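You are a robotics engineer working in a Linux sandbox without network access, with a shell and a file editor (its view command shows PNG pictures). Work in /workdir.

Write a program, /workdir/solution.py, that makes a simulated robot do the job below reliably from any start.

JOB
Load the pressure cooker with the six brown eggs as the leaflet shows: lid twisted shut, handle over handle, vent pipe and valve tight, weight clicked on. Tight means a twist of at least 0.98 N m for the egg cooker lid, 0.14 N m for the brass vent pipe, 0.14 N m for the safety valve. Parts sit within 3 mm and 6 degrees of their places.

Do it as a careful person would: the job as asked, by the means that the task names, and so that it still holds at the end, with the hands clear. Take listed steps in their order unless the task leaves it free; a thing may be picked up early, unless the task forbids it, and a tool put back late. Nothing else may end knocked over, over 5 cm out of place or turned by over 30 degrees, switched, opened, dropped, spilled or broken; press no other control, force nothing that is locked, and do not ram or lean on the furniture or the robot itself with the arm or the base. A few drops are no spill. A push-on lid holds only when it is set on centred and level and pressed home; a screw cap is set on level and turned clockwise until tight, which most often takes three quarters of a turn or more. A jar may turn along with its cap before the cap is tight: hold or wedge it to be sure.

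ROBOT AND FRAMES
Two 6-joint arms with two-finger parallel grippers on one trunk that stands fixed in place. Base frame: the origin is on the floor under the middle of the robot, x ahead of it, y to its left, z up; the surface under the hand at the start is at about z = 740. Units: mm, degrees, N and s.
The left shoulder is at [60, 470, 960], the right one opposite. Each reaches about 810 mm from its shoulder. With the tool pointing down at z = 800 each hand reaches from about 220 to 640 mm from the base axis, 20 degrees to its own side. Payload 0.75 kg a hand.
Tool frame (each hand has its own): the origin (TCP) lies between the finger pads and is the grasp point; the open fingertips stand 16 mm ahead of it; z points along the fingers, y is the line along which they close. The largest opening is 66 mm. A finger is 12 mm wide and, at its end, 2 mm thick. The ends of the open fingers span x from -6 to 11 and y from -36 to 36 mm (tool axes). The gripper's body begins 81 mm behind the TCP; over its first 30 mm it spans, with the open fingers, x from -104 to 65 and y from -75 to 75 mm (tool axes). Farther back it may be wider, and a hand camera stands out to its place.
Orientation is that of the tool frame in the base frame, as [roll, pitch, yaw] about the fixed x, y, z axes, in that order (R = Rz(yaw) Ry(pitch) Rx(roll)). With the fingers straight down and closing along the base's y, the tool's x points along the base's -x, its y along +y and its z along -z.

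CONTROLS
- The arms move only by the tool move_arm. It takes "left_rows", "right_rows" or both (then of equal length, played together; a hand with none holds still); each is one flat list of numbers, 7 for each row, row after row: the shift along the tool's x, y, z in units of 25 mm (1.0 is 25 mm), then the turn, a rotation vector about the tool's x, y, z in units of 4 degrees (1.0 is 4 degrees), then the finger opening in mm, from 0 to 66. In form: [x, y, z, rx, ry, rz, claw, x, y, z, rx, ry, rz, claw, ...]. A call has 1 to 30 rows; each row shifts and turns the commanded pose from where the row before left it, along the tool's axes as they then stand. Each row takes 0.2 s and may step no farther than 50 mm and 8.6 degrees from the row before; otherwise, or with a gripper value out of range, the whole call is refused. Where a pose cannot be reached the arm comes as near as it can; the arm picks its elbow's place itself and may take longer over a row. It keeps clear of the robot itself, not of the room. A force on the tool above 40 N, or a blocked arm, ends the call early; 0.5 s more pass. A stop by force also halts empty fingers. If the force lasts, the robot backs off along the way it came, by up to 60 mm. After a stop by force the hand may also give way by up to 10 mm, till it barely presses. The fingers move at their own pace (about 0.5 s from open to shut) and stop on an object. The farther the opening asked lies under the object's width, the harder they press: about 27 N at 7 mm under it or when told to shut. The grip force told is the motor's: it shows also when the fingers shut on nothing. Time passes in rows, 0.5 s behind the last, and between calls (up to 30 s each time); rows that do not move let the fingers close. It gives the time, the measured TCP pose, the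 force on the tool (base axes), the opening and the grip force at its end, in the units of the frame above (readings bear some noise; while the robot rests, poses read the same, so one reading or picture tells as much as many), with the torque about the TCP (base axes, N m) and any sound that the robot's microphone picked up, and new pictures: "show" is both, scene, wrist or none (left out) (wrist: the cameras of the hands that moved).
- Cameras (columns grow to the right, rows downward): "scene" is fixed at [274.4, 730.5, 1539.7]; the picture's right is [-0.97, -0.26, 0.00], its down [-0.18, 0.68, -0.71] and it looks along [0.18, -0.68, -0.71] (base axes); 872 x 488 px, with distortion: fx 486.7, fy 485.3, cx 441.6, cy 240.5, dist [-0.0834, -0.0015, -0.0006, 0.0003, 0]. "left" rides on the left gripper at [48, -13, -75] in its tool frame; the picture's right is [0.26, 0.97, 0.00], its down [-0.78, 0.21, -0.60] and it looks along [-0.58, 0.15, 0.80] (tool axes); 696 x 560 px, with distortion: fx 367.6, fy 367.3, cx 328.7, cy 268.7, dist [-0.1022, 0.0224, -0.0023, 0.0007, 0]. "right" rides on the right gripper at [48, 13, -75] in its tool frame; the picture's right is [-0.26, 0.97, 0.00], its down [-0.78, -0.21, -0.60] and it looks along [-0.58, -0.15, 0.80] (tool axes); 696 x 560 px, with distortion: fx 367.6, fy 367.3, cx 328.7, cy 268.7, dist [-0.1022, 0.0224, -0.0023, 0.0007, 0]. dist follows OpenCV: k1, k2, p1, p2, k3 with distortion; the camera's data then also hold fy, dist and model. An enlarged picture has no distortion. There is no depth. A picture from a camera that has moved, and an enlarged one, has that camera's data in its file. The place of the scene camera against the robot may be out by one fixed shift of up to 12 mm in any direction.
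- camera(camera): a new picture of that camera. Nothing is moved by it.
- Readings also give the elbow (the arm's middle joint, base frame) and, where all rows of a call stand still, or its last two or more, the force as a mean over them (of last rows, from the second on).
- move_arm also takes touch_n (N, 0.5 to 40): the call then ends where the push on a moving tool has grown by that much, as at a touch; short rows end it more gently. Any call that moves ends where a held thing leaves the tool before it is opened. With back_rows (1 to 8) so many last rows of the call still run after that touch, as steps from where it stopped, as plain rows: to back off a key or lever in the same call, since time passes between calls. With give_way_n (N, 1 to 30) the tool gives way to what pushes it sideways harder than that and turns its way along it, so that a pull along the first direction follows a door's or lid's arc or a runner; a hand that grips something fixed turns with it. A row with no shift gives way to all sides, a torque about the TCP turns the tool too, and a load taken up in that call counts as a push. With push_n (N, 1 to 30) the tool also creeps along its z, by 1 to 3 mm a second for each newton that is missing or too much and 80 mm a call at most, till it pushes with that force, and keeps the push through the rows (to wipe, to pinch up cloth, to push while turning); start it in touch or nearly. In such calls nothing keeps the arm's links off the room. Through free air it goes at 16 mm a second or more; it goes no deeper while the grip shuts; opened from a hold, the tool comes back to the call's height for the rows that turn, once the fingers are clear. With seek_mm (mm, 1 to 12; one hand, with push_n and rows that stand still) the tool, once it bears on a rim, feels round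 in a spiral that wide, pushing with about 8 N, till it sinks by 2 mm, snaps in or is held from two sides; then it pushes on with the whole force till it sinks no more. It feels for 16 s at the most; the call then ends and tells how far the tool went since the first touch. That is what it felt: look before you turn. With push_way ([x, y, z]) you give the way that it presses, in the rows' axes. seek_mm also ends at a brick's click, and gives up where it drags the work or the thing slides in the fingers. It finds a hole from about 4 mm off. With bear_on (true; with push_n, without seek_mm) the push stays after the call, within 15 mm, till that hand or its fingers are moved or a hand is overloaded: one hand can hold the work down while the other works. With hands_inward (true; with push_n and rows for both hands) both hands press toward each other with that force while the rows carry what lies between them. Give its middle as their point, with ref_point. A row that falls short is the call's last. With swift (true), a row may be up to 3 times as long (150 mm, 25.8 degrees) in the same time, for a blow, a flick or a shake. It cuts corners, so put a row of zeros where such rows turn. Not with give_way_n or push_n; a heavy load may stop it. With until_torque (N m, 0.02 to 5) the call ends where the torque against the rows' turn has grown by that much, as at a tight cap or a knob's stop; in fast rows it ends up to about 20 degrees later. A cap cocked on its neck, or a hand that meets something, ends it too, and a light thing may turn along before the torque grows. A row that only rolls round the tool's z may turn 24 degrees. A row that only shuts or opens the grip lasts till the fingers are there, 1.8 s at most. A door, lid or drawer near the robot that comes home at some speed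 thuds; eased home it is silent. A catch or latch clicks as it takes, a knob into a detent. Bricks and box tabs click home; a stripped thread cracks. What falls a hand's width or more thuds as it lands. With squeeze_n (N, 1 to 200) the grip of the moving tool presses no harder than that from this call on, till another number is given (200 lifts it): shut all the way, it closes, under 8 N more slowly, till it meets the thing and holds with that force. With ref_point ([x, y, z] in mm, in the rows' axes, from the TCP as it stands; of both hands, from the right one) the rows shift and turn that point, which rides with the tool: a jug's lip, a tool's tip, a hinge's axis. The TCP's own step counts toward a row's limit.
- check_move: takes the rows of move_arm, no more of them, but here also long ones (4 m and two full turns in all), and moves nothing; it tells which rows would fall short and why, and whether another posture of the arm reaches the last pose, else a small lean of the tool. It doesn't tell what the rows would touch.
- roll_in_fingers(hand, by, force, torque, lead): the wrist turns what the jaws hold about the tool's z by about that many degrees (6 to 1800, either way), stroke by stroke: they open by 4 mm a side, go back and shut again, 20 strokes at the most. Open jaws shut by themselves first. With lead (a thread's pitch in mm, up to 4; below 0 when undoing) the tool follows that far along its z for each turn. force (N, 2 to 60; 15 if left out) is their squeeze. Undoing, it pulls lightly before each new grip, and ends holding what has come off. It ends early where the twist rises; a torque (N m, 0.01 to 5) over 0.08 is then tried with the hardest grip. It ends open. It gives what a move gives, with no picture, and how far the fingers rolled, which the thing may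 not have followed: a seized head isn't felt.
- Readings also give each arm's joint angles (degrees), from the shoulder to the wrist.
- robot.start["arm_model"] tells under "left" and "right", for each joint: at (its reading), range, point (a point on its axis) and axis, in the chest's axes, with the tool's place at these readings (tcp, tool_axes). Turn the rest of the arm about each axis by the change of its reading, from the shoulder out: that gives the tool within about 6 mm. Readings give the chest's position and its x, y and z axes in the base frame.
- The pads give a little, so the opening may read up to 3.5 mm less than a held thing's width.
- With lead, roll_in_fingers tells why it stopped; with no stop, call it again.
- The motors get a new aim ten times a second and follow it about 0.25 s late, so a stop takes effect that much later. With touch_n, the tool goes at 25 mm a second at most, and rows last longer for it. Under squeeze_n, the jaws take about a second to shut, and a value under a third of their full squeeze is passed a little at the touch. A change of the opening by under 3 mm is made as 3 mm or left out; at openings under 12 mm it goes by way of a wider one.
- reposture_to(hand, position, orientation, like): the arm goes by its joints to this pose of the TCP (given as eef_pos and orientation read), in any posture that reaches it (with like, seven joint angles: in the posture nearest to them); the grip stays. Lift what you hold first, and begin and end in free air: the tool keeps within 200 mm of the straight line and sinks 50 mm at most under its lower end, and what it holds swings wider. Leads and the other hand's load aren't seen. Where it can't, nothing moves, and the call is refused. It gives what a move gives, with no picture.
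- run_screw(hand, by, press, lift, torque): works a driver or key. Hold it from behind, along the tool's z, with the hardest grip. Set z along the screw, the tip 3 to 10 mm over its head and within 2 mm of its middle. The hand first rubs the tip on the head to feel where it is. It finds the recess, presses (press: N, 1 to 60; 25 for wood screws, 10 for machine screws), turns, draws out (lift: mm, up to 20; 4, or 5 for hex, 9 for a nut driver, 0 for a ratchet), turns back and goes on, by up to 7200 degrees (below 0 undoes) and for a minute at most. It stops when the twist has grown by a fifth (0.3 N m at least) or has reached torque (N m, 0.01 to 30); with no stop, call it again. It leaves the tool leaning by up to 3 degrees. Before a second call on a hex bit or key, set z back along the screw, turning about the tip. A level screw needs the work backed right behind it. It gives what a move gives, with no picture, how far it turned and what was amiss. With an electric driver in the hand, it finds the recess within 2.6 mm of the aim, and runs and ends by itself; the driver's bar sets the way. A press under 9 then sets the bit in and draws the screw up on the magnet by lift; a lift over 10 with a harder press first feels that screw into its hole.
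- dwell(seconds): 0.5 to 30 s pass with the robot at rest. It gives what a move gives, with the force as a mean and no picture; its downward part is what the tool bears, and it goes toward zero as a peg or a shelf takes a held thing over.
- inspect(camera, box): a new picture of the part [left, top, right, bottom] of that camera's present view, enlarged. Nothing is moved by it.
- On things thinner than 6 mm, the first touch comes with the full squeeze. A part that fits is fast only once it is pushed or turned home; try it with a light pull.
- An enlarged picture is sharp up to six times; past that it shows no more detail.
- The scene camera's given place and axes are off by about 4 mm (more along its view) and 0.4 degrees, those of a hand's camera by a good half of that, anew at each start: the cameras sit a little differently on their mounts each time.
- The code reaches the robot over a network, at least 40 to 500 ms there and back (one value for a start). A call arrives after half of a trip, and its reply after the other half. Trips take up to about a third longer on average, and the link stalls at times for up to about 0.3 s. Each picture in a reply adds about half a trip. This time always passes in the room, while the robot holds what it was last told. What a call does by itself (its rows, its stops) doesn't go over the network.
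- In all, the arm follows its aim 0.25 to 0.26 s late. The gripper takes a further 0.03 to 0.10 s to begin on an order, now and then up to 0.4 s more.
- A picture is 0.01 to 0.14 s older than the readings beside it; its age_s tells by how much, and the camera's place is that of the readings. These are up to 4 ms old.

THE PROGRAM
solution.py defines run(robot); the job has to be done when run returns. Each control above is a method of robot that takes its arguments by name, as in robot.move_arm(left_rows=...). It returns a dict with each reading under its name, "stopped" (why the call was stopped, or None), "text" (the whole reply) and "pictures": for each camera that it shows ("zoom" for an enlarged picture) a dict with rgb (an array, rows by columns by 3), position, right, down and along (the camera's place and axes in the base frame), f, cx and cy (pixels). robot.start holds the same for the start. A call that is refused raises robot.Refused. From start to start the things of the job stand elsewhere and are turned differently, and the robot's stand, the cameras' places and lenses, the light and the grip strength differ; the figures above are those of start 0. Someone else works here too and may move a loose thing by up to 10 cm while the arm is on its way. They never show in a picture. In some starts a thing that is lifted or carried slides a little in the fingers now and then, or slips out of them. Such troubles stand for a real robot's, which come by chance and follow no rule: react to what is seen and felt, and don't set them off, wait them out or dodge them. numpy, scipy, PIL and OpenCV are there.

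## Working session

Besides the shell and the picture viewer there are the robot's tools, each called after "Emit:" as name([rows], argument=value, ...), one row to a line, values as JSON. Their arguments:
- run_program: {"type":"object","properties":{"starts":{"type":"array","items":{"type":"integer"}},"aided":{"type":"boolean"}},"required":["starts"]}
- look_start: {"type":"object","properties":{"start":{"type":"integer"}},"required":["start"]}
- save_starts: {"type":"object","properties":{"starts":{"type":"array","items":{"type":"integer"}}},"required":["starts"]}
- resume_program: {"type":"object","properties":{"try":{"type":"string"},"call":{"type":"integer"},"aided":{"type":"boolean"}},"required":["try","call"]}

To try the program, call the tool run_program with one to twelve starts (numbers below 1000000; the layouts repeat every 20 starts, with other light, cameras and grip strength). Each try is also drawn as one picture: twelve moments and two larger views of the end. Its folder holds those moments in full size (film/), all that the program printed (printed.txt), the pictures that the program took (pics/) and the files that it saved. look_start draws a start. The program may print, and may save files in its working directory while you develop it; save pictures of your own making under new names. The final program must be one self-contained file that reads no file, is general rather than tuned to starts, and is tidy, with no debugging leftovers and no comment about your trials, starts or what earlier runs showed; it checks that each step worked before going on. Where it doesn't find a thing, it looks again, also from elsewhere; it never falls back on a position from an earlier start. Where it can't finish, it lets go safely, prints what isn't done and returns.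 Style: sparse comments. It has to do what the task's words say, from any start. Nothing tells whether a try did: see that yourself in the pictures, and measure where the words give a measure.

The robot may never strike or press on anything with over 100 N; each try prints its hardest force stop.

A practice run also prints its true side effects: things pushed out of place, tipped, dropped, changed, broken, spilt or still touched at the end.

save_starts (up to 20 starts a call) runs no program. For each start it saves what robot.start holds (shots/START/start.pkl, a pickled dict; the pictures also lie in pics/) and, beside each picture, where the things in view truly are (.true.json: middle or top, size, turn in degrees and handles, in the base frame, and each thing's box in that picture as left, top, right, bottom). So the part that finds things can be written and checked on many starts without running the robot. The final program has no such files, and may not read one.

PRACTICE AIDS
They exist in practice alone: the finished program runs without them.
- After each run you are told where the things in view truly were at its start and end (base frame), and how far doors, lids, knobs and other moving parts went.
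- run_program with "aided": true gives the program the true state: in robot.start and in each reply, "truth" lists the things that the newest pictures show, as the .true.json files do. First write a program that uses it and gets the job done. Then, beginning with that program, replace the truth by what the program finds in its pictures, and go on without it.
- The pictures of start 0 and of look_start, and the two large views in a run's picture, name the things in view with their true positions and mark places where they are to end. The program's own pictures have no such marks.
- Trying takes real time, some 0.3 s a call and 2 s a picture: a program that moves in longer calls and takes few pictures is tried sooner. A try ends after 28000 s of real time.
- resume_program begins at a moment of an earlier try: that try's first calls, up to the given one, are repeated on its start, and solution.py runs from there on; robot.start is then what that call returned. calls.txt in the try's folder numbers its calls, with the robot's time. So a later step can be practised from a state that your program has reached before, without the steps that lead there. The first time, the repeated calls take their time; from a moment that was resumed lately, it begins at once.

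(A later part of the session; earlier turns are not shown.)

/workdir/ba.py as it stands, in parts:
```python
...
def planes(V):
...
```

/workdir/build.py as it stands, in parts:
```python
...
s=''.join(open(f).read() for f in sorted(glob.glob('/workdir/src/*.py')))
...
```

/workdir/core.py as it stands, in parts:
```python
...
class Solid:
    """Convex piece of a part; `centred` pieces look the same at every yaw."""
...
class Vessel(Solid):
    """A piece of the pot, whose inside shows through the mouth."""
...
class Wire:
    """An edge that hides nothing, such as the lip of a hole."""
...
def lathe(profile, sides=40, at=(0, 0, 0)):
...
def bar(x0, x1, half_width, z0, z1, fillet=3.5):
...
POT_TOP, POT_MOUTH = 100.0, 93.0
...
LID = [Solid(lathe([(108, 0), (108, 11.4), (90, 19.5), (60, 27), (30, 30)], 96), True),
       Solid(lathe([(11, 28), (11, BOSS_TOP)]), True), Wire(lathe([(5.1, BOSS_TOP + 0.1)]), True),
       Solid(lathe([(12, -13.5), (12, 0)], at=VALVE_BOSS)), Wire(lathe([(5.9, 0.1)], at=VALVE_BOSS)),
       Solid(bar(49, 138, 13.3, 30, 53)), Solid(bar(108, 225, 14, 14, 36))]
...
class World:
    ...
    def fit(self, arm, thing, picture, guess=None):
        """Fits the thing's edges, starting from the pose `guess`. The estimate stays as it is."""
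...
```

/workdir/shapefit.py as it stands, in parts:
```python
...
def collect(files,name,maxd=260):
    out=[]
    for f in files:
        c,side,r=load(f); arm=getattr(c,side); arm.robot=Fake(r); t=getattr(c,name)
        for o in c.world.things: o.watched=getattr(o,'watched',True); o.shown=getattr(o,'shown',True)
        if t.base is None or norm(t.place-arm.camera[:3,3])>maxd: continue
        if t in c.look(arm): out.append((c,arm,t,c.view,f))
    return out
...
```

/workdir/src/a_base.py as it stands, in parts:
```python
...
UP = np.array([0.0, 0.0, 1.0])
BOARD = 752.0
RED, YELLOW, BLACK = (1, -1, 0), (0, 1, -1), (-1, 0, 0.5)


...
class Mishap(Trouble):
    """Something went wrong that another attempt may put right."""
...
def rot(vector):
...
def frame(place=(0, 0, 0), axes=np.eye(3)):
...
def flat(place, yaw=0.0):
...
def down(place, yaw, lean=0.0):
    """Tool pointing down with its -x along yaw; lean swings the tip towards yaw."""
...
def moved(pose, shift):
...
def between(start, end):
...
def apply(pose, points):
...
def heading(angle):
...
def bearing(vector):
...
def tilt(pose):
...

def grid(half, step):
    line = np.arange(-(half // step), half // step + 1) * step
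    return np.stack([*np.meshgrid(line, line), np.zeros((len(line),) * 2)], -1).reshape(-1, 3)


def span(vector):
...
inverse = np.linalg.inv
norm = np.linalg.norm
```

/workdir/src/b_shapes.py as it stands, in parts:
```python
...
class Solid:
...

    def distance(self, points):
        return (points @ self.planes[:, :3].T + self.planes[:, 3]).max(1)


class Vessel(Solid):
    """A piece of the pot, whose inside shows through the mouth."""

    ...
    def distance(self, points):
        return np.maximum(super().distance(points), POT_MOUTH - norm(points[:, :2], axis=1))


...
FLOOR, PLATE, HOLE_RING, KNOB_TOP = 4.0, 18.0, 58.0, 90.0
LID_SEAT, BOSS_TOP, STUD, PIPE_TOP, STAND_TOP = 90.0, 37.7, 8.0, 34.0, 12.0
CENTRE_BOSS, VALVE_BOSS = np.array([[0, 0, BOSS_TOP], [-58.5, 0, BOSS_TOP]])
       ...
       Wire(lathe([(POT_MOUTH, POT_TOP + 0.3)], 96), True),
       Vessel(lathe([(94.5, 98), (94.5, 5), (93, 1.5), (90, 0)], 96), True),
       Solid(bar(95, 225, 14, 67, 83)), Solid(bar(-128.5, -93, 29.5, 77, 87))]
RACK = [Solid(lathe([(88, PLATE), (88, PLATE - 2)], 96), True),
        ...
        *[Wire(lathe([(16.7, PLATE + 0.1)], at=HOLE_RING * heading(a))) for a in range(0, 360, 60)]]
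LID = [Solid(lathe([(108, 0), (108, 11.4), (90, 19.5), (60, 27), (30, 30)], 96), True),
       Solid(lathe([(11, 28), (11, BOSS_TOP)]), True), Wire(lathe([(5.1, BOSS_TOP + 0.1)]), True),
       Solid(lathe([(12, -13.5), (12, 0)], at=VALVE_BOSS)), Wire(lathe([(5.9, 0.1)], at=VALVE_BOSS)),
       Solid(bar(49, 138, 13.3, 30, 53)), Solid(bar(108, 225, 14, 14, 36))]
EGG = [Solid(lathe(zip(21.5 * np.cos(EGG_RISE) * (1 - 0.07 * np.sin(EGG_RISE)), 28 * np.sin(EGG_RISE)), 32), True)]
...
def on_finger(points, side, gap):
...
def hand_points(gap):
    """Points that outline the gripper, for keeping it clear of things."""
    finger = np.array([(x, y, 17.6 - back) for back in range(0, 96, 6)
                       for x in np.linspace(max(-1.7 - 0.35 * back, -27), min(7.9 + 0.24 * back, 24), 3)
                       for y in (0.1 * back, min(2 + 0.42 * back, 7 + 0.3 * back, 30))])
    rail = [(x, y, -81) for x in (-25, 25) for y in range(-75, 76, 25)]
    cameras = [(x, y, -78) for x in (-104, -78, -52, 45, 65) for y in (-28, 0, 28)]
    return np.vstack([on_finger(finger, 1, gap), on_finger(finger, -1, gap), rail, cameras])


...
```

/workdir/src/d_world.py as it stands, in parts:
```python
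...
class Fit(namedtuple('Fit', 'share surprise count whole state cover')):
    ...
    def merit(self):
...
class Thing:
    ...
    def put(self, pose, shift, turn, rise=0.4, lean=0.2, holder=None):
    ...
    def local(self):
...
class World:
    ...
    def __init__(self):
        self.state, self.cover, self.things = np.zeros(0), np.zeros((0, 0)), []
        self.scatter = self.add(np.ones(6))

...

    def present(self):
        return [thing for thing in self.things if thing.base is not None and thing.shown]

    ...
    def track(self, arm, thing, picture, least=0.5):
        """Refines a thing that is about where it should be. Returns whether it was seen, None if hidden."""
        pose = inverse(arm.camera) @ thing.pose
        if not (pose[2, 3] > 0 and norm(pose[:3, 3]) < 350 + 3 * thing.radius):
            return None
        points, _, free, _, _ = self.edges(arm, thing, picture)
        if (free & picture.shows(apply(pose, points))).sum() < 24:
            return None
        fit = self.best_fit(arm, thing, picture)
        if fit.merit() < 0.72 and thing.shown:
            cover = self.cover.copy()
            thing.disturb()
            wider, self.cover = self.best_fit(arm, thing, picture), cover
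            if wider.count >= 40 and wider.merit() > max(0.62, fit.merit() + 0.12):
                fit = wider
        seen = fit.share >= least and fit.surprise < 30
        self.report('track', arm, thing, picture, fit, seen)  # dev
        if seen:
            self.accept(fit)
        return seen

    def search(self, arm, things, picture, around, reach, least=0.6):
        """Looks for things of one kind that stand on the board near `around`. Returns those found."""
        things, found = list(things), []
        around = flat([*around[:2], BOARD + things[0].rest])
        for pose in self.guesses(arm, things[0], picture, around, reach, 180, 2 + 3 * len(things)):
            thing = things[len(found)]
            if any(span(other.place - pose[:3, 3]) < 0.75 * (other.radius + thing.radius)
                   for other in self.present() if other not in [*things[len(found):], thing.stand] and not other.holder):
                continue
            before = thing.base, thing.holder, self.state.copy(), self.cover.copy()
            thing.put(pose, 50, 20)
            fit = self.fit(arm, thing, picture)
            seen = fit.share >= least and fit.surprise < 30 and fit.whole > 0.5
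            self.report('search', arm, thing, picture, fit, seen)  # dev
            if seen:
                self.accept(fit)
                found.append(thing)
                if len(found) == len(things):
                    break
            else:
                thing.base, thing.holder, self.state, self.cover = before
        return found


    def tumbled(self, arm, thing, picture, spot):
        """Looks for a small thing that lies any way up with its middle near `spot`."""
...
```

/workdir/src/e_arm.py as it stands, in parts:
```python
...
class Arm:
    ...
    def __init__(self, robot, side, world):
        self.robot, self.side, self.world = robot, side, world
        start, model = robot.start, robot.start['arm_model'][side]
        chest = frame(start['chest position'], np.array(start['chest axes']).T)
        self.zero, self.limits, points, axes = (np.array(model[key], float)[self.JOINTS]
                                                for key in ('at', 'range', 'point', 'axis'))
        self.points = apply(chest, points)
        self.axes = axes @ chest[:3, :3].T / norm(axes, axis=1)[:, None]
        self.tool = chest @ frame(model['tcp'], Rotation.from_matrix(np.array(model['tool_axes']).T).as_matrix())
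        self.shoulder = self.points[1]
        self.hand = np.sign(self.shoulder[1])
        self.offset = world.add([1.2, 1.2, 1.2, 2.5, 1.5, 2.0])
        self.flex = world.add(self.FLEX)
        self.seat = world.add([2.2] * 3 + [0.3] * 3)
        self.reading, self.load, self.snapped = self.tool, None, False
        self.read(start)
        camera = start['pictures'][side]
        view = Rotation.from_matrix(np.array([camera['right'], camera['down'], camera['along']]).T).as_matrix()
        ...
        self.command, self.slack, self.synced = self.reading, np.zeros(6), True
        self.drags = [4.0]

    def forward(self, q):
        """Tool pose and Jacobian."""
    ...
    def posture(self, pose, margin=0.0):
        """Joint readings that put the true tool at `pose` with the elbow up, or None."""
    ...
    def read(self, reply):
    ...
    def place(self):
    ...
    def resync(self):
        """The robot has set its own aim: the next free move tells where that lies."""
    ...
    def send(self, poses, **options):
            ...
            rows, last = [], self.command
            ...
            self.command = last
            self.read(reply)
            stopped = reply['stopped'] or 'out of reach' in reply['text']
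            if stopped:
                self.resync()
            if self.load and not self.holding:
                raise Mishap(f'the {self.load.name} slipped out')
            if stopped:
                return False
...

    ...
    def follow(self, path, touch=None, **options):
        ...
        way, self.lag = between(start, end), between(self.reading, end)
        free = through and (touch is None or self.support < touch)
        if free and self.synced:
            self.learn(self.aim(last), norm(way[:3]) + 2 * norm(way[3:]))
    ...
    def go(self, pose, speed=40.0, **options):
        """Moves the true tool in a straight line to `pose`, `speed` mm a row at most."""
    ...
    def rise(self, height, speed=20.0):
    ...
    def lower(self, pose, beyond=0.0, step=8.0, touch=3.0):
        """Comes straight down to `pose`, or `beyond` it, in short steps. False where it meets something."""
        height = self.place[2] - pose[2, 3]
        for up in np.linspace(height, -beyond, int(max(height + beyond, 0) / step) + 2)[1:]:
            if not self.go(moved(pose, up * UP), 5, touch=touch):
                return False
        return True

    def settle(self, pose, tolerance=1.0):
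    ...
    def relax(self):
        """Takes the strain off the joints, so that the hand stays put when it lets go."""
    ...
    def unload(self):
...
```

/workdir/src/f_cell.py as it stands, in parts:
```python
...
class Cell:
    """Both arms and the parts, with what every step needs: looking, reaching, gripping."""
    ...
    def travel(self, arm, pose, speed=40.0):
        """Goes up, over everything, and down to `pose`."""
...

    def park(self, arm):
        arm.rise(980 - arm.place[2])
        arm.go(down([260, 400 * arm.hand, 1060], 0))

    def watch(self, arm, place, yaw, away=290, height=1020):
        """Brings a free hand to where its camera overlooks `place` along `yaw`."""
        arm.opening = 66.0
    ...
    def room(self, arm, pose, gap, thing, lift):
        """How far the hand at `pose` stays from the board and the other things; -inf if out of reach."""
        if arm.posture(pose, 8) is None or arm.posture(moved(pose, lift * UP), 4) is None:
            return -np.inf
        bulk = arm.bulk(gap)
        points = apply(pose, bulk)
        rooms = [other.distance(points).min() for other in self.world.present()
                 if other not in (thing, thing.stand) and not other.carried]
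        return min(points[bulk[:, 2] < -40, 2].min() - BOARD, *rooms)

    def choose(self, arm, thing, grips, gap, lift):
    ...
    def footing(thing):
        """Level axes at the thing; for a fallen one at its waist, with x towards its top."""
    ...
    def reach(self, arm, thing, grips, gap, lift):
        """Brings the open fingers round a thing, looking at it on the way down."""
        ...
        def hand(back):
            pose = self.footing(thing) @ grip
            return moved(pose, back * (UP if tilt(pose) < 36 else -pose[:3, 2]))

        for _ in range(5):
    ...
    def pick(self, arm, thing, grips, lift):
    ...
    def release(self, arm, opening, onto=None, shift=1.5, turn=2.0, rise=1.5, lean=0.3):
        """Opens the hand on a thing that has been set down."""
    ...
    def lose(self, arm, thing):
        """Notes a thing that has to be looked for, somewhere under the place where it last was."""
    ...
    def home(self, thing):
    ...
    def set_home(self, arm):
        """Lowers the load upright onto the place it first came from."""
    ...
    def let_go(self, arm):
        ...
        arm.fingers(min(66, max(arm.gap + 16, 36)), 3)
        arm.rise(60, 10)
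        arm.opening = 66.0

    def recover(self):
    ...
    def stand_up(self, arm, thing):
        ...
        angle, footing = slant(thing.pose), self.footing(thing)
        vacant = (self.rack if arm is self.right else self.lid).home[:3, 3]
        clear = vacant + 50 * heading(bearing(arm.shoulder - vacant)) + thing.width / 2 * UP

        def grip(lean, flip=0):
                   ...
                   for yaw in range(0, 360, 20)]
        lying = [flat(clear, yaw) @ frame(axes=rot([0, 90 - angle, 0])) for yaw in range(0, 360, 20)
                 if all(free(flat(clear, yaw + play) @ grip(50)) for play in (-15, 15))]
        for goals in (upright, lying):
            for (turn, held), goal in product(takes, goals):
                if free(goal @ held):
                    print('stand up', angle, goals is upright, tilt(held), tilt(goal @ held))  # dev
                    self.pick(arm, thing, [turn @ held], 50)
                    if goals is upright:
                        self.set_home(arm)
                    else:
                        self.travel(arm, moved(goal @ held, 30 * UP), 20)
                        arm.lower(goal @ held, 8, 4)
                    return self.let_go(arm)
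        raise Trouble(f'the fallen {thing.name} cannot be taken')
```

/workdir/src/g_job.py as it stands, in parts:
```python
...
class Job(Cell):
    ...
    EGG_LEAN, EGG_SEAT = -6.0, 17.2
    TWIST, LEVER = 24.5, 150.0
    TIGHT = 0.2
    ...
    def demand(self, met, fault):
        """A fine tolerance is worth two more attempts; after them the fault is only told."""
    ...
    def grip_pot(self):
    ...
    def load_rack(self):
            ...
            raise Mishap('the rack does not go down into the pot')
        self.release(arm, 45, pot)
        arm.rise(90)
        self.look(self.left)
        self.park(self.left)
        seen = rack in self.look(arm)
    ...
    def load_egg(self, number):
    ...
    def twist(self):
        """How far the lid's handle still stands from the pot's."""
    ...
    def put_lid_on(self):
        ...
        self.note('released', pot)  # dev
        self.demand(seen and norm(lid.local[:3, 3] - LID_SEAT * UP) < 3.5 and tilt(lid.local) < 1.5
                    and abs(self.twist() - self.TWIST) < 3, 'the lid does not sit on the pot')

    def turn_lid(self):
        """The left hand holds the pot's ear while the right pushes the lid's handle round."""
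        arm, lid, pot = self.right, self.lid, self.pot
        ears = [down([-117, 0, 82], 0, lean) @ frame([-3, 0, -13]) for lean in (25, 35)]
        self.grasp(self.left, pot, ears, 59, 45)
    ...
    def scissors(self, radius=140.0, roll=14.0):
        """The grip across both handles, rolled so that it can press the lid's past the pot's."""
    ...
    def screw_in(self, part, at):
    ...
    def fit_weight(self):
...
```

```bash
cd /workdir; cat > t15.py <<'E'
from shapefit import *
import core
D.verbose=False
which=sys.argv[1]
def files(run,ns): return [f'runs/{run}/look{n:03d}.pkl' for n in ns]
if which=='pot':
    fs=files('034_start29',list(range(1,24))+list(range(24,58,2))+[58,59,63,64])+files('034_start30',range(1,20))
    o=collect(fs,'pot',480); print(len(o))
    def make(p): return [Vessel(lathe([(p[0], POT_TOP), (p[0], p[1])], 96), True), Wire(lathe([(POT_MOUTH, POT_TOP + 0.3)], 96), True),
       Vessel(lathe([(p[2], 98), (p[2], 5), (p[2]-1.5, 1.5), (p[2]-4.5, 0)], 96), True),
       Solid(bar(95, p[3], p[4], p[5], p[6])), Solid(bar(p[7], -93, p[8], p[9], p[10]))]
    fit(o,make,[101.7,97,94.5,225,14,67,83,-127.5,29.5,73,83],'R zr Rb hx hw h0 h1 ex ew e0 e1'.split(),[2]*11)
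else:
    fs=files('034_start29',[5,6,7,8,15,17,60,61,63,64,66,68,69,70,71,79,80]+list(range(89,101)))+files('034_start30',[5,6,7,8,15,17]+list(range(78,112)))
    o=collect(fs,'lid',480); print(len(o))
    def make(p): return [Solid(lathe([(p[0], 0), (p[0], p[1]), (90, p[2]), (60, p[3]), (30, 30)], 96), True),*LID[1:5],
       Solid(bar(p[4], p[5], p[6], p[7], p[8])), Solid(bar(108, p[9], p[10], p[11], p[12]))]
    fit(o,make,[108,11.4,19.5,27,49,138,13.3,30,53,225,14,14,36],'R h z90 z60 x0 x1 hw z0 z1 x2 hw2 z2 z3'.split(),[2]*13)
E
export OMP_NUM_THREADS=1; (timeout 560 python3 t15.py pot > /tmp/pot.txt 2>&1 &  timeout 560 python3 t15.py lid > /tmp/lid.txt 2>&1; wait); cat /tmp/pot.txt /tmp/lid.txt
```

```text
41
{'R': 101.69, 'zr': 97.24, 'Rb': 94.42, 'hx': 224.56, 'hw': 14.05, 'h0': 67.11, 'h1': 82.84, 'ex': -127.24, 'ew': 29.08, 'e0': 72.95, 'e1': 82.68} 0.63
{'R': 101.68, 'zr': 97.3, 'Rb': 94.38, 'hx': 224.35, 'hw': 14.06, 'h0': 67.1, 'h1': 82.76, 'ex': -127.15, 'ew': 29.01, 'e0': 73.21, 'e1': 82.66} 0.71
{'R': 101.68, 'zr': 97.3, 'Rb': 94.36, 'hx': 224.21, 'hw': 14.07, 'h0': 67.06, 'h1': 82.74, 'ex': -127.13, 'ew': 29.02, 'e0': 73.33, 'e1': 82.68} 0.73
{'R': 101.68, 'zr': 97.28, 'Rb': 94.35, 'hx': 224.13, 'hw': 14.06, 'h0': 66.96, 'h1': 82.76, 'ex': -127.1, 'ew': 29.0, 'e0': 73.38, 'e1': 82.72} 0.74
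{'R': 101.68, 'zr': 97.27, 'Rb': 94.34, 'hx': 224.07, 'hw': 14.05, 'h0': 66.85, 'h1': 82.76, 'ex': -127.09, 'ew': 29.0, 'e0': 73.46, 'e1': 82.73} 0.75
{'R': 101.68, 'zr': 97.27, 'Rb': 94.34, 'hx': 224.02, 'hw': 14.04, 'h0': 66.7, 'h1': 82.78, 'ex': -127.08, 'ew': 28.99, 'e0': 73.48, 'e1': 82.76} 0.75bash:  6658 Killed                     timeout 560 python3 t15.py lid > /tmp/lid.txt 2>&1
```

```bash
cd /workdir; export OMP_NUM_THREADS=1; sed -i 's/list(range(89,101)))+files/list(range(89,101,2)))+files/; s/list(range(78,112))/list(range(78,112,3))/' t15.py; sed -i 's/if t in c.look(arm): out.append((c,arm,t,c.view,f))/if t in c.look(arm): c.view.apart=None; c.view.rgb=None; arm.robot=None; out.append((c,arm,t,c.view,f))/' shapefit.py; timeout 560 python3 t15.py lid
```

```text
32
{'R': 107.96, 'h': 11.54, 'z90': 19.67, 'z60': 26.97, 'x0': 49.06, 'x1': 137.86, 'hw': 13.35, 'z0': 29.72, 'z1': 52.87, 'x2': 225.09, 'hw2': 14.08, 'z2': 13.88, 'z3': 36.0} 0.65
{'R': 107.91, 'h': 11.66, 'z90': 19.8, 'z60': 26.97, 'x0': 49.08, 'x1': 137.68, 'hw': 13.38, 'z0': 29.58, 'z1': 52.83, 'x2': 225.14, 'hw2': 14.13, 'z2': 13.92, 'z3': 36.03} 0.69
{'R': 107.87, 'h': 11.73, 'z90': 19.89, 'z60': 27.92, 'x0': 49.09, 'x1': 137.49, 'hw': 13.4, 'z0': 29.48, 'z1': 52.79, 'x2': 225.18, 'hw2': 14.16, 'z2': 14.0, 'z3': 36.05} 0.71
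{'R': 107.84, 'h': 11.77, 'z90': 19.95, 'z60': 27.72, 'x0': 49.1, 'x1': 137.41, 'hw': 13.42, 'z0': 29.43, 'z1': 52.79, 'x2': 225.21, 'hw2': 14.17, 'z2': 14.08, 'z3': 36.09} 0.74
{'R': 107.82, 'h': 11.81, 'z90': 19.99, 'z60': 27.55, 'x0': 49.11, 'x1': 137.29, 'hw': 13.43, 'z0': 29.42, 'z1': 52.78, 'x2': 225.23, 'hw2': 14.18, 'z2': 14.13, 'z3': 36.11} 0.74
{'R': 107.81, 'h': 11.83, 'z90': 20.02, 'z60': 27.53, 'x0': 49.12, 'x1': 137.03, 'hw': 13.45, 'z0': 29.42, 'z1': 52.76, 'x2': 225.27, 'hw2': 14.2, 'z2': 14.17, 'z3': 36.1} 0.75
```

```bash
cd /workdir; awk '/checkpoint 09/,/checkpoint 10/' runs/034_start29/log.txt | grep -v "^   \[.*\] [lr] n[0-9]" | cut -c1-220; echo; awk '/checkpoint 08/,/checkpoint 13/' runs/034_start30/log.txt | grep  "NOTE\|NO \|heard" | cut -c1-220
```

```text
== checkpoint 09 call 483
step 9 done at t=559/541 attempt 2
  look 89 [485] left at [457.1 197.3 936.6]
     fingers 0.90/1/90; lid 0.62/18/244 [436.5  77.7 839.8] 283.3; pot 0.63/3/51 [435.6  81.  751.8] 259.6
  look 90 [487] left at [456.7 198.7 890. ]
     fingers 0.93/1/90; NO lid 0.23/2/225 [436.6  77.8 840.1] 283.3; NO pot 0.37/4/110 [436.2  81.  751.7] 259.7; S:NO pot 0.57/3/63 [437.9  80.3 751.8] 187.4
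  look 91 [490] left at [ 403.1  115.7 1012.4]
     lid 0.83/1/192 [436.6  77.7 839.9] 283.3
  look 92 [492] left at [455.6 199.4 933.6]
     lid 0.60/3/246 [436.7  77.5 840.1] 283.3; pot 0.71/6/59 [436.2  80.8 751.7] 259.6
  look 93 [494] left at [457.  197.4 891. ]
     fingers 0.94/1/90; NO lid 0.44/1/219 [436.5  77.5 840.4] 283.3; pot 0.66/7/113 [436.2  80.6 751.7] 259.6
   [501] l fingers 0 {'squeeze_n': 200} gap 59.8 force 32.6 at [458.2 198.  846.5]
   [502] l fingers 0 {} gap 59.8 force 32.2 at [458.2 198.  846.5]
  look 94 [504] right at [473.1 -68.  963.1]
     lid 0.72/6/218 [437.2  78.6 841. ] 283.4; NO pot 0.28/0/58 [437.   81.4 751.7] 259.7
  look 95 [506] right at [471.3 -66.7 918. ]
     lid 0.77/4/195 [437.2  78.5 841.2] 283.4; pot 0.72/14/59 [441.3  83.5 751.8] 260.0
   NOTE ready: lid est [441.4  80.5 840.8] yaw 283.8 tilt 0.4 [-0.3  0.2] | true [440.8  77.  843. ] yaw 283 tilt 0 z [843.0, 897.0] 
   NOTE turning: lid est [441.4  80.5 840.8] yaw 283.8 tilt 0.4 [-0.3  0.2] | true [437.1  76.2 842. ] yaw 264 tilt 0 z [842.0, 896.0] 
   NOTE turning: pot est [441.3  83.5 751.8] yaw 260.0 tilt 0.4 [-0.3  0.3] | true [437.1  76.4 752. ] yaw 258 tilt 0 z [752.0, 852.0] 
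   [517] r fingers 66 {} gap 65.8 force 0.1 at [409.5 -78.  871.4]
   [518] l fingers 66 {} gap 66.1 force 0.0 at [457.5 197.4 846.1]
  look 96 [521] left at [457.1 197.  913.7]
     lid 0.51/8/241 [433.1  76.6 841.7] 263.9; pot 0.67/14/83 [433.7  78.  751.8] 258.3
  look 97 [522] right at [406.5 -81.3 927.5]
     fingers 0.94/1/90; lid 0.73/2/226 [432.6  77.8 842. ] 263.7; pot 0.84/3/51 [433.5  77.8 751.8] 258.2
   NOTE turned: lid est [432.7  77.8 842.1] yaw 263.7 tilt 0.4 [-0.1  0.4] | true [436.1  76.2 842. ] yaw 264 tilt 0 z [842.0, 896.0] 
   NOTE turned: pot est [433.5  77.8 751.8] yaw 258.2 tilt 0.4 [-0.2  0.4] | true [437.1  76.4 752. ] yaw 258 tilt 0 z [752.0, 852.0] 
  look 98 [528] right at [410.9 -57.8 930.8]
     fingers 0.94/1/90; lid 0.72/2/228 [432.8  77.9 842.1] 263.7; pot 0.85/2/33 [433.7  77.8 751.9] 258.3
  look 99 [530] right at [411.  -58.5 892.1]
     fingers 0.94/1/90; lid 0.64/2/259 [432.6  77.9 842.2] 263.7; NO pot 0.42/0/32 [433.5  77.8 751.9] 258.3
   [537] r fingers 0 {'squeeze_n': 20} gap 36.8 force 18.9 at [408.9 -56.7 845.9]
   [538] r fingers 0 {} gap 36.8 force 18.1 at [409.  -56.7 845.9]
   [540] r fingers 0 {'squeeze_n': 20} gap 36.0 force 19.5 at [408.7 -56.4 846.1]
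   [541] r fingers 0 {} gap 36.0 force 18.4 at [408.7 -56.4 846.1]
   NOTE tight -0.9599999999999994: lid est [432.6  77.9 842.2] yaw 263.7 tilt 0.5 [-0.1  0.5] | true [438.2  76.4 842. ] yaw 259 tilt 0 z [842.0, 896.0] 
   NOTE tight: pot est [433.6  77.8 751.9] yaw 258.3 tilt 0.4 [-0.2  0.4] | true [438.3  76.6 752. ] yaw 259 tilt 0 z [752.0, 852.0] 
   [544] r fingers 66 {} gap 66.1 force 0.1 at [410.4 -56.7 846.5]
  look 100 [546] right at [410.3 -56.1 932.4]
     lid 0.71/4/225 [434.1  78.6 842.1] 259.0
== checkpoint 10 call 548

   NOTE gripped: lid est [553.  271.7 751.8] yaw 215.1 tilt 0.2 [-0.1 -0.2] | true [549.9 270.6 752. ] yaw 215 tilt 0 z [752.0, 806.0] 
   NOTE lifted: lid est [552.1 275.5 888.8] yaw 215.6 tilt 1.8 [ 1.8 -0.2] | true [549.9 272.6 885. ] yaw 215 tilt 2 z [885.0, 949.0] 
   NOTE slid: pot est [434.6  85.8 751.8] yaw 259.7 tilt 0.2 [0.1 0.2] | true [433.3  85.6 752. ] yaw 259 tilt 0 z [752.0, 852.0] 
   NOTE over: lid est [437.2  85.7 875.9] yaw 282.2 tilt 0.6 [-0.4  0.4] | true [433.8  82.  876. ] yaw 283 tilt 0 z [876.0, 932.0] 
   NOTE close: lid est [434.7  86.1 865.5] yaw 284.3 tilt 0.2 [0.  0.2] | true [431.9  82.5 865. ] yaw 285 tilt 0 z [865.0, 921.0] 
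   NOTE set down: lid est [436.4  88.9 841.3] yaw 283.7 tilt 0.2 [-0.2  0.2] | true [432.9  85.5 842. ] yaw 285 tilt 0 z [842.0, 897.0] 
   NOTE released [-0.1  0.7 90.2] 25.3: lid est [436.9  88.4 841.9] yaw 284.4 tilt 0.1 [0.1 0. ] | true [432.9  85.5 842. ] yaw 285 tilt 0 z [842.0, 897.0] 
   NOTE released: pot est [436.2  88.4 751.7] yaw 259.0 tilt 0.1 [-0.   0.1] | true [433.3  85.6 752. ] yaw 259 tilt 0 z [752.0, 852.0] 
     NO lid 0.49/2/209 [436.7  87.3 842.5] 284.5; NO pot 0.41/1/109 [436.3  88.1 751.6] 259.2; S:NO pot 0.58/2/104 [436.4  87.1 752.1] 258.6
     lid 0.52/2/213 [436.8  86.9 842.7] 284.5; NO pot 0.50/2/103 [436.4  87.5 751.6] 259.1
   NOTE ready: lid est [435.2  86.2 843.8] yaw 285.4 tilt 0.8 [0.5 0.6] | true [432.9  85.5 842. ] yaw 285 tilt 0 z [842.0, 897.0] 
   NOTE turning: lid est [435.2  86.2 843.8] yaw 285.4 tilt 0.8 [0.5 0.6] | true [430.2  84.8 842. ] yaw 261 tilt 0 z [842.0, 896.0] 
   NOTE turning: pot est [434.7  85.6 751.5] yaw 259.2 tilt 0.1 [-0.1  0. ] | true [430.3  85.6 752. ] yaw 259 tilt 0 z [752.0, 852.0] 
   NOTE turned: lid est [433.2  86.4 842.3] yaw 260.7 tilt 0.2 [-0.   0.2] | true [430.2  84.8 842. ] yaw 261 tilt 0 z [842.0, 896.0] 
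   NOTE turned: pot est [433.5  86.8 751.6] yaw 258.7 tilt 0.1 [-0.1  0.1] | true [429.3  85.6 752. ] yaw 259 tilt 0 z [752.0, 852.0] 
   NOTE tight 1.3599999999999994: lid est [433.2  86.6 842.4] yaw 260.8 tilt 0.2 [-0.1  0.2] | true [430.2  84.6 842. ] yaw 260 tilt 0 z [842.0, 896.0] 
   NOTE tight: pot est [433.8  86.7 751.6] yaw 258.8 tilt 0.1 [-0.1  0.1] | true [429.3  84.6 752. ] yaw 259 tilt 0 z [752.0, 852.0] 
   NOTE gripped: vent pipe est [383.5 371.6 764. ] yaw 3.5 tilt 0.1 [-0.1 -0. ] | true [380. 371. 764.] yaw 0 tilt 0 z [756.0, 798.0] 
   NOTE lifted: vent pipe est [386.7 372.3 805.3] yaw 3.6 tilt 0.1 [-0.   0.1] | true [383. 371. 805.] yaw 0 tilt 0 z [797.0, 839.0] 
   NOTE over: vent pipe est [432.8  85.8 911. ] yaw 77.3 tilt 0.2 [ 0.2 -0.1] | true [430.  84. 911.] yaw 0 tilt 1 z [903.0, 945.0] 
   NOTE over: lid est [433.3  87.  842.3] yaw 260.0 tilt 0.1 [0.1 0.1] | true [430.2  84.6 842. ] yaw 260 tilt 0 z [842.0, 896.0] 
   NOTE in [0.7 0.  3.5]: vent pipe est [434.   87.1 883.5] yaw 77.0 tilt 0.7 [-0.5  0.5] | true [430.  85. 884.] yaw 0 tilt 0 z [876.0, 918.0] 
   NOTE started [0.  0.3 2.4]: vent pipe est [433.7  86.6 882.4] yaw 138.1 tilt 0.6 [-0.5  0.4] | true [430.  85. 883.] yaw 0 tilt 0 z [875.0, 917.0] 
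   NOTE turn False: vent pipe est [433.4  86.9 882.8] yaw 254.9 tilt 0.0 [-0.  0.] | true [430.  85. 882.] yaw 0 tilt 0 z [874.0, 916.0] 
   NOTE turn False: vent pipe est [433.7  86.8 882.1] yaw 256.3 tilt 0.1 [ 0. -0.] | true [431.  85. 881.] yaw 0 tilt 0 z [873.0, 915.0] 
   NOTE turn True: vent pipe est [433.9  86.9 881.2] yaw 254.3 tilt 0.0 [0. 0.] | true [431.  85. 880.] yaw 0 tilt 0 z [872.0, 914.0] 
   NOTE tight [ 0.   0.1 -0.6]: vent pipe est [434.6  86.1 879.6] yaw 353.4 tilt 0.0 [-0.  0.] | true [431.  85. 880.] yaw 0 tilt 0 z [872.0, 914.0] 
   NOTE tight: lid est [434.6  86.  842.4] yaw 259.4 tilt 0.1 [ 0.1 -0.1] | true [432.2  85.4 842. ] yaw 259 tilt 0 z [842.0, 896.0] 
   NOTE gripped: safety valve est [383.8 306.4 763.6] yaw 0.1 tilt 0.1 [ 0.1 -0. ] | true [380. 305. 764.] yaw 270 tilt 0 z [756.0, 780.0] 
   NOTE lifted: safety valve est [384.4 306.  802.2] yaw 0.2 tilt 0.7 [0.1 0.7] | true [380. 304. 803.] yaw 270 tilt 0 z [795.0, 819.0] 
   NOTE over: safety valve est [444.9 142.5 911.7] yaw 79.5 tilt 0.2 [ 0.1 -0.2] | true [442. 140. 912.] yaw 350 tilt 1 z [904.0, 929.0] 
   NOTE over: lid est [434.4  86.3 842.4] yaw 259.4 tilt 0.1 [ 0.1 -0.1] | true [432.2  85.4 842. ] yaw 259 tilt 0 z [842.0, 896.0] 
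   NOTE in [0.2 0.2 3.5]: safety valve est [445.5 144.  883.7] yaw 79.6 tilt 0.3 [-0.2 -0.1] | true [442. 142. 885.] yaw 350 tilt 0 z [877.0, 901.0] 
   NOTE started [-0.2 -0.   2.6]: safety valve est [444.9 143.9 882.8] yaw 139.8 tilt 0.5 [-0.2 -0.5] | true [442. 142. 883.] yaw 50 tilt 0 z [875.0, 899.0] 
   NOTE turn False: safety valve est [444.5 144.4 882. ] yaw 259.5 tilt 0.0 [-0.  0.] | true [441. 143. 882.] yaw 110 tilt 0 z [874.0, 898.0] 
   NOTE turn False: safety valve est [443.5 144.8 881.2] yaw 259.5 tilt 0.1 [-0.  0.] | true [439. 144. 881.] yaw 169 tilt 0 z [873.0, 897.0] 
   NOTE turn True: safety valve est [442.5 145.7 880.2] yaw 258.6 tilt 0.1 [-0.  0.] | true [436. 146. 880.] yaw 352 tilt 0 z [872.0, 896.0] 
   NOTE tight [ 0.1 -0.  -1.1]: safety valve est [439.8 146.9 879. ] yaw 22.0 tilt 0.2 [0.2 0. ] | true [436. 146. 880.] yaw 352 tilt 0 z [872.0, 896.0] 
   NOTE tight: lid est [433.   88.9 842.4] yaw 263.5 tilt 0.1 [ 0.1 -0. ] | true [428.2  88.8 842. ] yaw 261 tilt 0 z [842.0, 896.0] 
     lid 0.56/3/69 [432.   88.7 842.4] 262.0; weight 0.85/1/76 [383.7 241.3 752.1]; safety valve 0.78/4/67 [439.9 147.  879.9] 21.3; stand 0.76/1/53 [383.5 371.3 763.9]; NO stand 0.48/2/90 [383.2 305.6 763.8]
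     lid 0.52/1/52 [431.6  88.8 842.4] 261.6; weight 0.85/1/90 [383.5 241.3 752. ]; NO stand 0.49/2/90 [383.1 305.7 763.8]
   NOTE gripped: weight est [383.5 241.3 752. ] yaw 3.7 tilt 0.1 [0.1 0.1] | true [380. 239. 752.] yaw 0 tilt 0 z [752.0, 788.0] 
   NOTE lifted: weight est [384.2 241.3 791.7] yaw 3.6 tilt 0.5 [-0.5  0.2] | true [380. 240. 792.] yaw 0 tilt 0 z [792.0, 828.0] 
   NOTE over: weight est [429.8  88.3 937.1] yaw 28.5 tilt 0.3 [ 0.1 -0.3] | true [426.  87. 935.] yaw 0 tilt 1 z [935.0, 972.0] 
   NOTE over: lid est [431.2  89.5 842.5] yaw 261.5 tilt 0.1 [ 0.1 -0. ] | true [428.2  88.8 842. ] yaw 261 tilt 0 z [842.0, 896.0] 
   NOTE in [ 0.8 -0.5 13.7]: weight est [432.1  89.  894. ] yaw 28.3 tilt 0.3 [-0.3  0.2] | true [428.  88. 893.] yaw 0 tilt 1 z [893.0, 929.0] 
   NOTE to press: weight est [431.5  89.5 894.2] yaw 27.9 tilt 0.1 [-0.1  0.1] | true [428.  89. 893.] yaw 0 tilt 0 z [893.0, 929.0] 
   [797] move_arm {'push_n': 27} | None | heard: snap
   NOTE pressed: weight est [431.5  89.5 894.2] yaw 27.9 tilt 0.1 [-0.1  0.1] | true [428.  88. 892.] yaw 0 tilt 0 z [892.0, 928.0] 
   NOTE end [ 0.4 -0.1 13.8]: weight est [431.3  89.6 894.1] yaw 27.9 tilt 0.2 [-0.   0.2] | true [428.  88. 892.] yaw 0 tilt 0 z [892.0, 928.0] 
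```

```bash
cd /workdir; cp -r src src_ctx7a; python3 - <<'E'
def sub(p,*pairs):
    p='src/'+p; s=open(p).read()
    for a,b in pairs:
        assert s.count(a)==1,(p,a,s.count(a)); s=s.replace(a,b)
    open(p,'w').write(s)
sub('b_shapes.py',
("[(94.5, 98), (94.5, 5), (93, 1.5), (90, 0)]","[(94.4, 98), (94.4, 5), (93, 1.5), (90, 0)]"),
("Solid(bar(95, 225, 14, 67, 83)), Solid(bar(-128.5, -93, 29.5, 77, 87))","Solid(bar(95, 224, 14, 66.8, 82.8)), Solid(bar(-127, -93, 29, 73.4, 82.8))"),
("[(108, 0), (108, 11.4), (90, 19.5), (60, 27), (30, 30)]","[(107.8, 0), (107.8, 11.8), (90, 20), (60, 27.4), (30, 30)]"),
("Solid(bar(49, 138, 13.3, 30, 53)), Solid(bar(108, 225, 14, 14, 36))","Solid(bar(49, 137, 13.4, 29.5, 52.8)), Solid(bar(108, 225, 14.2, 14, 36))"),
("""    rail = [(x, y, -81) for x in (-25, 25) for y in range(-75, 76, 25)]
    cameras = [(x, y, -78) for x in (-104, -78, -52, 45, 65) for y in (-28, 0, 28)]
    return np.vstack([on_finger(finger, 1, gap), on_finger(finger, -1, gap), rail, cameras])
""","""    rail = [(x, y, z) for x in (-25, 25) for y in range(-75, 76, 25) for z in (-81, -111)]
    cameras = [(x, y, z) for x in (-104, -78, -52, 45, 65) for y in (-28, 0, 28) for z in (-78, -111)]
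    wrist = lathe([(45, z) for z in range(-130, -251, -30)], 8)
    return np.vstack([on_finger(finger, 1, gap), on_finger(finger, -1, gap), rail, cameras, wrist])
"""),
("""    def distance(self, points):
        return (points @ self.planes[:, :3].T + self.planes[:, 3]).max(1)
""","""    def distance(self, points):
        apart = norm(points - self.middle, axis=1) - self.radius
        near = apart < 30
        apart[near] = (points[near] @ self.planes[:, :3].T + self.planes[:, 3]).max(1, initial=-np.inf)
        return apart
"""),
("""        return np.maximum(super().distance(points), POT_MOUTH - norm(points[:, :2], axis=1))""",
 """        return np.maximum(super().distance(points), POT_MOUTH - norm(points[:, :2], axis=1))"""))
sub('d_world.py',
("self.state, self.cover, self.things = np.zeros(0), np.zeros((0, 0)), []","self.state, self.cover, self.things, self.arms = np.zeros(0), np.zeros((0, 0)), [], []"),
("max(0.62, fit.merit() + 0.12)","max(0.62, fit.merit() + 0.16)"),
("""    def present(self):""","""    def pin(self, thing, place):
        \"\"\"Takes it as measured that the thing sits level at `place` on its holder.\"\"\"
        rows = slice(thing.slot.start, thing.slot.stop - 1)
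        gain = self.cover[:, rows] @ inverse(self.cover[rows, rows] + np.diag([0.5, 0.5, 0.3, 0.1, 0.1]) ** 2)
        self.state = self.state + gain @ between(thing.local, flat(place, bearing(thing.local[:3, 0])))[:5]
        self.cover = self.cover - gain @ self.cover[rows]

    def present(self):"""),
("        return found\n\n\n","        return found\n\n"))
sub('e_arm.py',
("        self.drags = [4.0]\n","        self.drags = [4.0]\n        world.arms.append(self)\n"),
("""            self.read(reply)
            stopped = reply['stopped'] or 'out of reach' in reply['text']
            if stopped:
                self.resync()
            if self.load and not self.holding:
                raise Mishap(f'the {self.load.name} slipped out')
""","""            for arm in self.world.arms:
                arm.read(reply)
            stopped = reply['stopped'] or 'out of reach' in reply['text']
            if stopped:
                self.resync()
            for arm in self.world.arms:
                if arm.load and not arm.holding:
                    thing = arm.unload()
                    thing.lose(arm)
                    raise Mishap(f'the {thing.name} slipped out')
""") if 0 else ("""            self.read(reply)
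            stopped""","""            for arm in self.world.arms:
                arm.read(reply)
            stopped"""),
("""        free = through and (touch is None or self.support < touch)
""","""        if touch is None and self.force @ self.lag[:3] < -250:
            self.relax()
            raise Mishap(f'the {self.side} arm has met something')
        free = through and (touch is None or self.support < touch)
"""),
("""        for up in np.linspace(height, -beyond, int(max(height + beyond, 0) / step) + 2)[1:]:
            if not self.go(moved(pose, up * UP), 5, touch=touch):
                return False
        return True
""","""        ups = np.linspace(height, -beyond, int(max(height + beyond, 0) / step) + 2)[1:]
        for count, up in enumerate([*ups, *[-beyond] * 3]):
            if count >= len(ups) and self.lag[2] > -2:
                break
            if not self.go(moved(pose, up * UP), 5, touch=touch):
                return False
        return True
"""))
sub('f_cell.py',
("""    def park(self, arm):
        arm.rise(980 - arm.place[2])
        arm.go(down([260, 400 * arm.hand, 1060], 0))
""","""    def park(self, arm):
        pose = down([260, 400 * arm.hand, 1060], 0)
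        if norm(between(arm.pose, pose)) > 15:
            arm.rise(980 - arm.place[2])
            arm.go(pose)
"""),
("""        \"\"\"How far the hand at `pose` stays from the board and the other things; -inf if out of reach.\"\"\"
        if arm.posture(pose, 8) is None or arm.posture(moved(pose, lift * UP), 4) is None:
            return -np.inf
        bulk = arm.bulk(gap)
        points = apply(pose, bulk)
        rooms = [other.distance(points).min() for other in self.world.present()
                 if other not in (thing, thing.stand) and not other.carried]
        return min(points[bulk[:, 2] < -40, 2].min() - BOARD, *rooms)
""","""        \"\"\"How far the hand stays from everything else on its way to `pose`; -inf if out of reach.\"\"\"
        stops = [pose] + [standoff(pose, back) for back in (45, 85) if tilt(pose) > STEEP]
        if any(arm.posture(stop, 8) is None for stop in stops) or arm.posture(moved(pose, lift * UP), 4) is None:
            return -np.inf
        bulk = arm.bulk(gap)
        points = np.vstack([apply(stop, bulk) + rise * UP for stop in stops for rise in range(0, 121, 20)])
        rooms = [other.distance(points).min() for other in self.world.present()
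                 if other not in (thing, thing.stand) and not other.carried]
        return min(apply(pose, bulk[bulk[:, 2] < -40])[:, 2].min() - BOARD, *rooms)
"""),
("""            pose = self.footing(thing) @ grip
            return moved(pose, back * (UP if tilt(pose) < 36 else -pose[:3, 2]))
""","""            return standoff(self.footing(thing) @ grip, back)
"""),
("""        arm.rise(60, 10)
        arm.opening = 66.0
""","""        arm.rise(min(60, 1000 - arm.place[2]), 10)
        arm.opening = 66.0
"""),
("""        vacant = (self.rack if arm is self.right else self.lid).home[:3, 3]
        clear = vacant + 50 * heading(bearing(arm.shoulder - vacant)) + thing.width / 2 * UP
""",""),
("""        lying = [flat(clear, yaw) @ frame(axes=rot([0, 90 - angle, 0])) for yaw in range(0, 360, 20)
                 if all(free(flat(clear, yaw + play) @ grip(50)) for play in (-15, 15))]
        for goals in (upright, lying):
            for (turn, held), goal in product(takes, goals):
                if free(goal @ held):
                    print('stand up', angle, goals is upright, tilt(held), tilt(goal @ held))  # dev
                    self.pick(arm, thing, [turn @ held], 50)
                    if goals is upright:
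                        self.set_home(arm)
                    else:
                        self.travel(arm, moved(goal @ held, 30 * UP), 20)
                        arm.lower(goal @ held, 8, 4)
                    return self.let_go(arm)
""","""        for (turn, held), goal in product(takes, upright):
            if free(goal @ held):
                print('stand up', angle, tilt(held), tilt(goal @ held))  # dev
                self.pick(arm, thing, [turn @ held], 50)
                self.set_home(arm)
                return self.let_go(arm)
        vacant = (self.rack if arm is self.right else self.lid).home[:3, 3] + thing.width / 2 * UP
        for yaw, offset in product((0, 20, -20, 40, -40, 60, -60), sorted(grid(50, 50), key=norm)):
            lying = flat(vacant + offset, bearing(arm.shoulder - vacant) + yaw)
            if all(free(lying @ flat([0, 0, 0], play) @ grip(50)) for play in (-20, 20)):
                for turn, held in takes:
                    goal = lying @ frame(axes=rot([0, 90 - angle, 0])) @ held
                    if free(goal):
                        print('lay down', angle, tilt(held), tilt(goal), lying[:3, 3], yaw)  # dev
                        self.pick(arm, thing, [turn @ held], 50)
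                        self.travel(arm, moved(goal, 30 * UP), 20)
                        arm.lower(goal, 8, 4)
                        return self.let_go(arm)
"""))
sub('a_base.py',
("BOARD = 752.0\n","BOARD = 752.0\nSTEEP = 36.0\n"),
("def grid(half, step):","""def standoff(pose, back):
    \"\"\"Where the tool stops on its way to `pose`: over it, or behind it if it leans far.\"\"\"
    return moved(pose, back * (-pose[:3, 2] if tilt(pose) > STEEP else UP))


def grid(half, step):"""))
sub('g_job.py',
("TWIST, LEVER = 24.5, 150.0","TWIST, LEVER = 25.5, 150.0"),
("down([-117, 0, 82], 0, lean)","down([-117, 0, 79], 0, lean)"),
("""        self.release(arm, 45, pot)
        arm.rise(90)
""","""        self.release(arm, 45, pot)
        rack.put(flat([*rack.place[:2], pot.place[2] + FLOOR], rack.yaw), 1.5, 2, 0.5, 0.2, pot)
        arm.rise(90)
"""),
("""        self.demand(seen and norm(lid.local[:3, 3] - LID_SEAT * UP) < 3.5 and tilt(lid.local) < 1.5
                    and abs(self.twist() - self.TWIST) < 3, 'the lid does not sit on the pot')
""","""        self.demand(seen and span(lid.local[:3, 3]) < 7 and lid.local[2, 3] < LID_SEAT + 4 and tilt(lid.local) < 1.6
                    and abs(self.twist() - self.TWIST) < 2.8, 'the lid does not sit on the pot')
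        self.world.pin(lid, LID_SEAT * UP)
"""))
E
python3 build.py
cat >> dbg.py <<'E'
def upgrade(c):
    c.world.arms=[c.left,c.right]
    for t in c.world.things:
        if t.name in('pot','lid'): t.solids=[p for p in t.shape if isinstance(p,Solid)]
    return c
_load=load
def load(f):
    o=_load(f); upgrade(o[0] if isinstance(o,tuple) else o); return o
E
cat > t16.py <<'E'
from dbg import *
class Stop(Exception): pass
def choose(self,arm,thing,grips,gap,lift):
    t=time.time(); print(thing.name,[round(float(self.room(arm,self.footing(thing)@g,gap,thing,lift)),1) for g in grips[:8]],round(time.time()-t,2)); raise Stop
Cell.choose=choose
def tr(ck,f):
    c=load(f'runs/034_start30/ck_{ck}.pkl')[0]; c.attempt=0
    try: f(c)
    except Stop: pass
tr('01',lambda c:c.grip_pot())
for k in range(6): tr(f'{k+2:02d}',lambda c:c.load_egg(k))
tr('08',lambda c:c.grip_pot())
tr('08',lambda c:c.pick(c.left,c.lid,[down([65, 0, 40.5], 0, lean) @ frame([-3, 0, -12]) for lean in (15, 25)],150))
tr('09',lambda c:c.turn_lid())
tr('09',lambda c:c.reach(c.right, c.lid, [down([c.LEVER, 0, 36], 180, lean) for lean in (0, 12, 24)], 44, 45))
def sc(c):
    c.lid.put(c.pot.pose@flat(LID_SEAT*UP,5),1,1,holder=c.pot); c.reach(c.right,c.pot,c.scissors(),66,45)
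tr('09',sc)
tr('10',lambda c:c.screw_in(c.pipe,CENTRE_BOSS))
tr('11',lambda c:c.screw_in(c.valve,VALVE_BOSS))
tr('12',lambda c:c.fit_weight())
E
python3 t16.py
```

```text
pot [84.1, 85.1, 85.0, 81.3] 0.01
egg [-0.3, 3.4, -0.2, 3.8, 0.6, 1.3, 0.0, -0.4] 0.03
egg [2.2, 1.2, 10.0, 3.7, 11.2, 3.4, 6.5, 8.1] 0.03
egg [9.9, 18.8, 2.1, 27.3, 1.2, 30.1, 3.9, 3.5] 0.03
egg [-7.8, -3.8, -7.7, 3.0, -7.8, 13.6, 7.1, 3.8] 0.03
egg [21.9, 30.3, 12.7, 30.0, 4.9, 29.8, 3.8, 21.4] 0.03
egg [52.8, 46.1, 63.9, 47.3, 61.2, 38.9, 63.1, 36.6] 0.03
pot [64.8, 37.6, 31.7, 91.4] 0.01
lid [82.2, 81.3] 0.01
pot [7.5, 7.2] 0.01
lid [-inf, 30.1, 30.3] 0.01
pot [8.3, 7.8] 0.01
vent pipe [18.0, 18.0, 43.6, 46.1, 18.0, 18.0] 0.02
safety valve [17.4, 18.7, 40.7, 10.4, -inf, 18.9] 0.02
weight [-9.9, -12.1, -6.3, -12.1, -7.0, -12.1, -5.5, -12.1] 0.03
```

```bash
cd /workdir; python3 - <<'E'
s=open('t16.py').read()
s=s.replace("def choose(self,arm,thing,grips,gap,lift):\n    t=time.time(); print(thing.name,[round(float(self.room(arm,self.footing(thing)@g,gap,thing,lift)),1) for g in grips[:8]],round(time.time()-t,2)); raise Stop",
"_c=Cell.choose\ndef choose(self,arm,thing,grips,gap,lift):\n    g=_c(self,arm,thing,grips,gap,lift); k=[x is g for x in grips].index(True); p=self.footing(thing)@g; print(thing.name,k,len(grips),round(float(self.room(arm,p,gap,thing,lift)),1),round(bearing(-p[:3,0])),round(tilt(p)),p[:3,3],arm.posture(p)); raise Stop")
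open('t16.py','w').write(s)
E
python3 t16.py; awk '/checkpoint 12/,/gripped: weight/' runs/034_start30/log.txt | cut -c1-200 | tail -12
```

```text
pot 0 4 84.1 40 0 [ 412.5 -133.5  827.9] [43.3 35.6 82.7  0.3 63.5 -1.5]
egg 16 24 7.7 -60 6 [ 439.6 -271.6  794.6] [ 24.3  30.4 100.3   7.8  52.2  75.1]
egg 2 24 10.0 135 6 [ 434.9 -329.5  794.7] [  22.9   25.5  109.6   -8.    45.1 -110.3]
egg 0 24 9.9 135 6 [ 435.6 -394.4  794.6] [  13.8   22.8  114.7   -7.8   41.8 -119.2]
egg 5 24 13.6 -60 6 [ 378.3 -273.   794.8] [ 28.1  23.  114.1   9.2  45.3  77.4]
egg 0 24 21.9 -60 6 [ 378.  -336.7  794.7] [ 18.8  19.7 120.3   9.5  43.5  67.3]
egg 0 24 52.8 -15 6 [ 380.4 -399.1  794.6] [ 10.4  19.5 120.6   4.1  47.4  18.4]
pot 0 4 64.8 47 0 [ 319.9 -242.8  827.8] [ 40.6  14.3 119.8   0.4  47.9 -10.3]
lid 0 2 82.2 -144 15 [497.8 240.1 804.5] [  22.3   43.8   73.7   14.5   70.7 -126.8]
pot 0 2 7.5 -101 25 [459.  205.9 843.8] [ 23.6  29.4  94.4  31.1  54.2 -94.5]
lid 1 3 30.1 104 12 [474.1 -56.9 877.9] [ 41.   49.9  47.   11.3  79.5 -69.7]
pot 0 2 8.3 79 14 [414.9 -47.1 847.7] [ 54.2  43.   66.3 -13.7  67.2 -23.9]
vent pipe 0 6 18.0 30 0 [383.8 371.9 783.4] [ 16.9  19.3 124.    1.2  36.8  46.7]
safety valve 0 6 17.4 30 0 [384.5 306.7 783.2] [ 26.7  22.4 118.3   0.9  39.3  56.9]
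weight 48 144 14.3 -30 15 [381.1 242.8 776.3] [ 36.   22.  123.3  -3.4  19.9   9.8]
   [746] l n3 at [379.8 241.1 821.5] lag [ 1.1  1.7 -0.1  0.3 -0.3  0.1] F [ 1.1 -1.4  2.5] M [0.01, 0.09, 0.09] gap 42.8
  look 125 [747] left at [379.8 241.1 821.5]
     lid 0.52/1/52 [431.6  88.8 842.4] 261.6; weight 0.85/1/90 [383.5 241.3 752. ]; NO stand 0.49/2/90 [383.1 305.7 763.8]
   [748] l n2 at [381.7 243.4 813.6] lag [-0.8 -0.6  0.3 -0.2  0.1 -0.1] F [ 2.4 -0.7  3.5] M [0.04, 0.07, -0.05] gap 42.8 supp 0.6
   [749] l n2 at [381.  242.1 806.6] lag [-0.2  0.7 -0.2  0.1 -0.2 -0.2] F [ 0.7 -2.3  2.8] M [0.1, 0.04, 0.04] gap 42.8 supp -0.2
   [750] l n2 at [380.9 242.  798.7] lag [-0.1  0.8  0.2  0.3 -0.2 -0. ] F [ 0.9 -0.7  3. ] M [0.03, 0.09, 0.01] gap 42.8 supp -0.1
   [751] l n2 at [380.6 243.7 791.9] lag [ 0.2 -0.9 -0.5 -0.   0.4  0. ] F [ 1.4 -0.7  3.5] M [0.05, 0.06, -0.04] gap 42.8 supp 0.2
   [752] l n3 at [381.2 240.8 784.2] lag [-0.4  2.  -0.4  0.1  0.   0.3] F [-6.3  3.5  2.5] M [0.07, 0.07, 0.04] gap 42.8 supp -0.8
   [753] l n3 at [380.8 241.5 775.7] lag [-0.   1.3  0.5  0.2  0.1  0.2] F [ 0.5 -1.2  2.5] M [0.04, 0.06, 0.04] gap 42.8 supp -0.6
   [754] l fingers 0 {'squeeze_n': 200} gap 27.0 force 33.4 at [380.5 242.1 775.3]
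   [755] l fingers 0 {} gap 27.0 force 33.1 at [380.5 242.1 775.3]
   NOTE gripped: weight est [383.5 241.3 752. ] yaw 3.7 tilt 0.1 [0.1 0.1] | true [380. 239. 752.] yaw 0 tilt 0 z [752.0, 788.0] 
```

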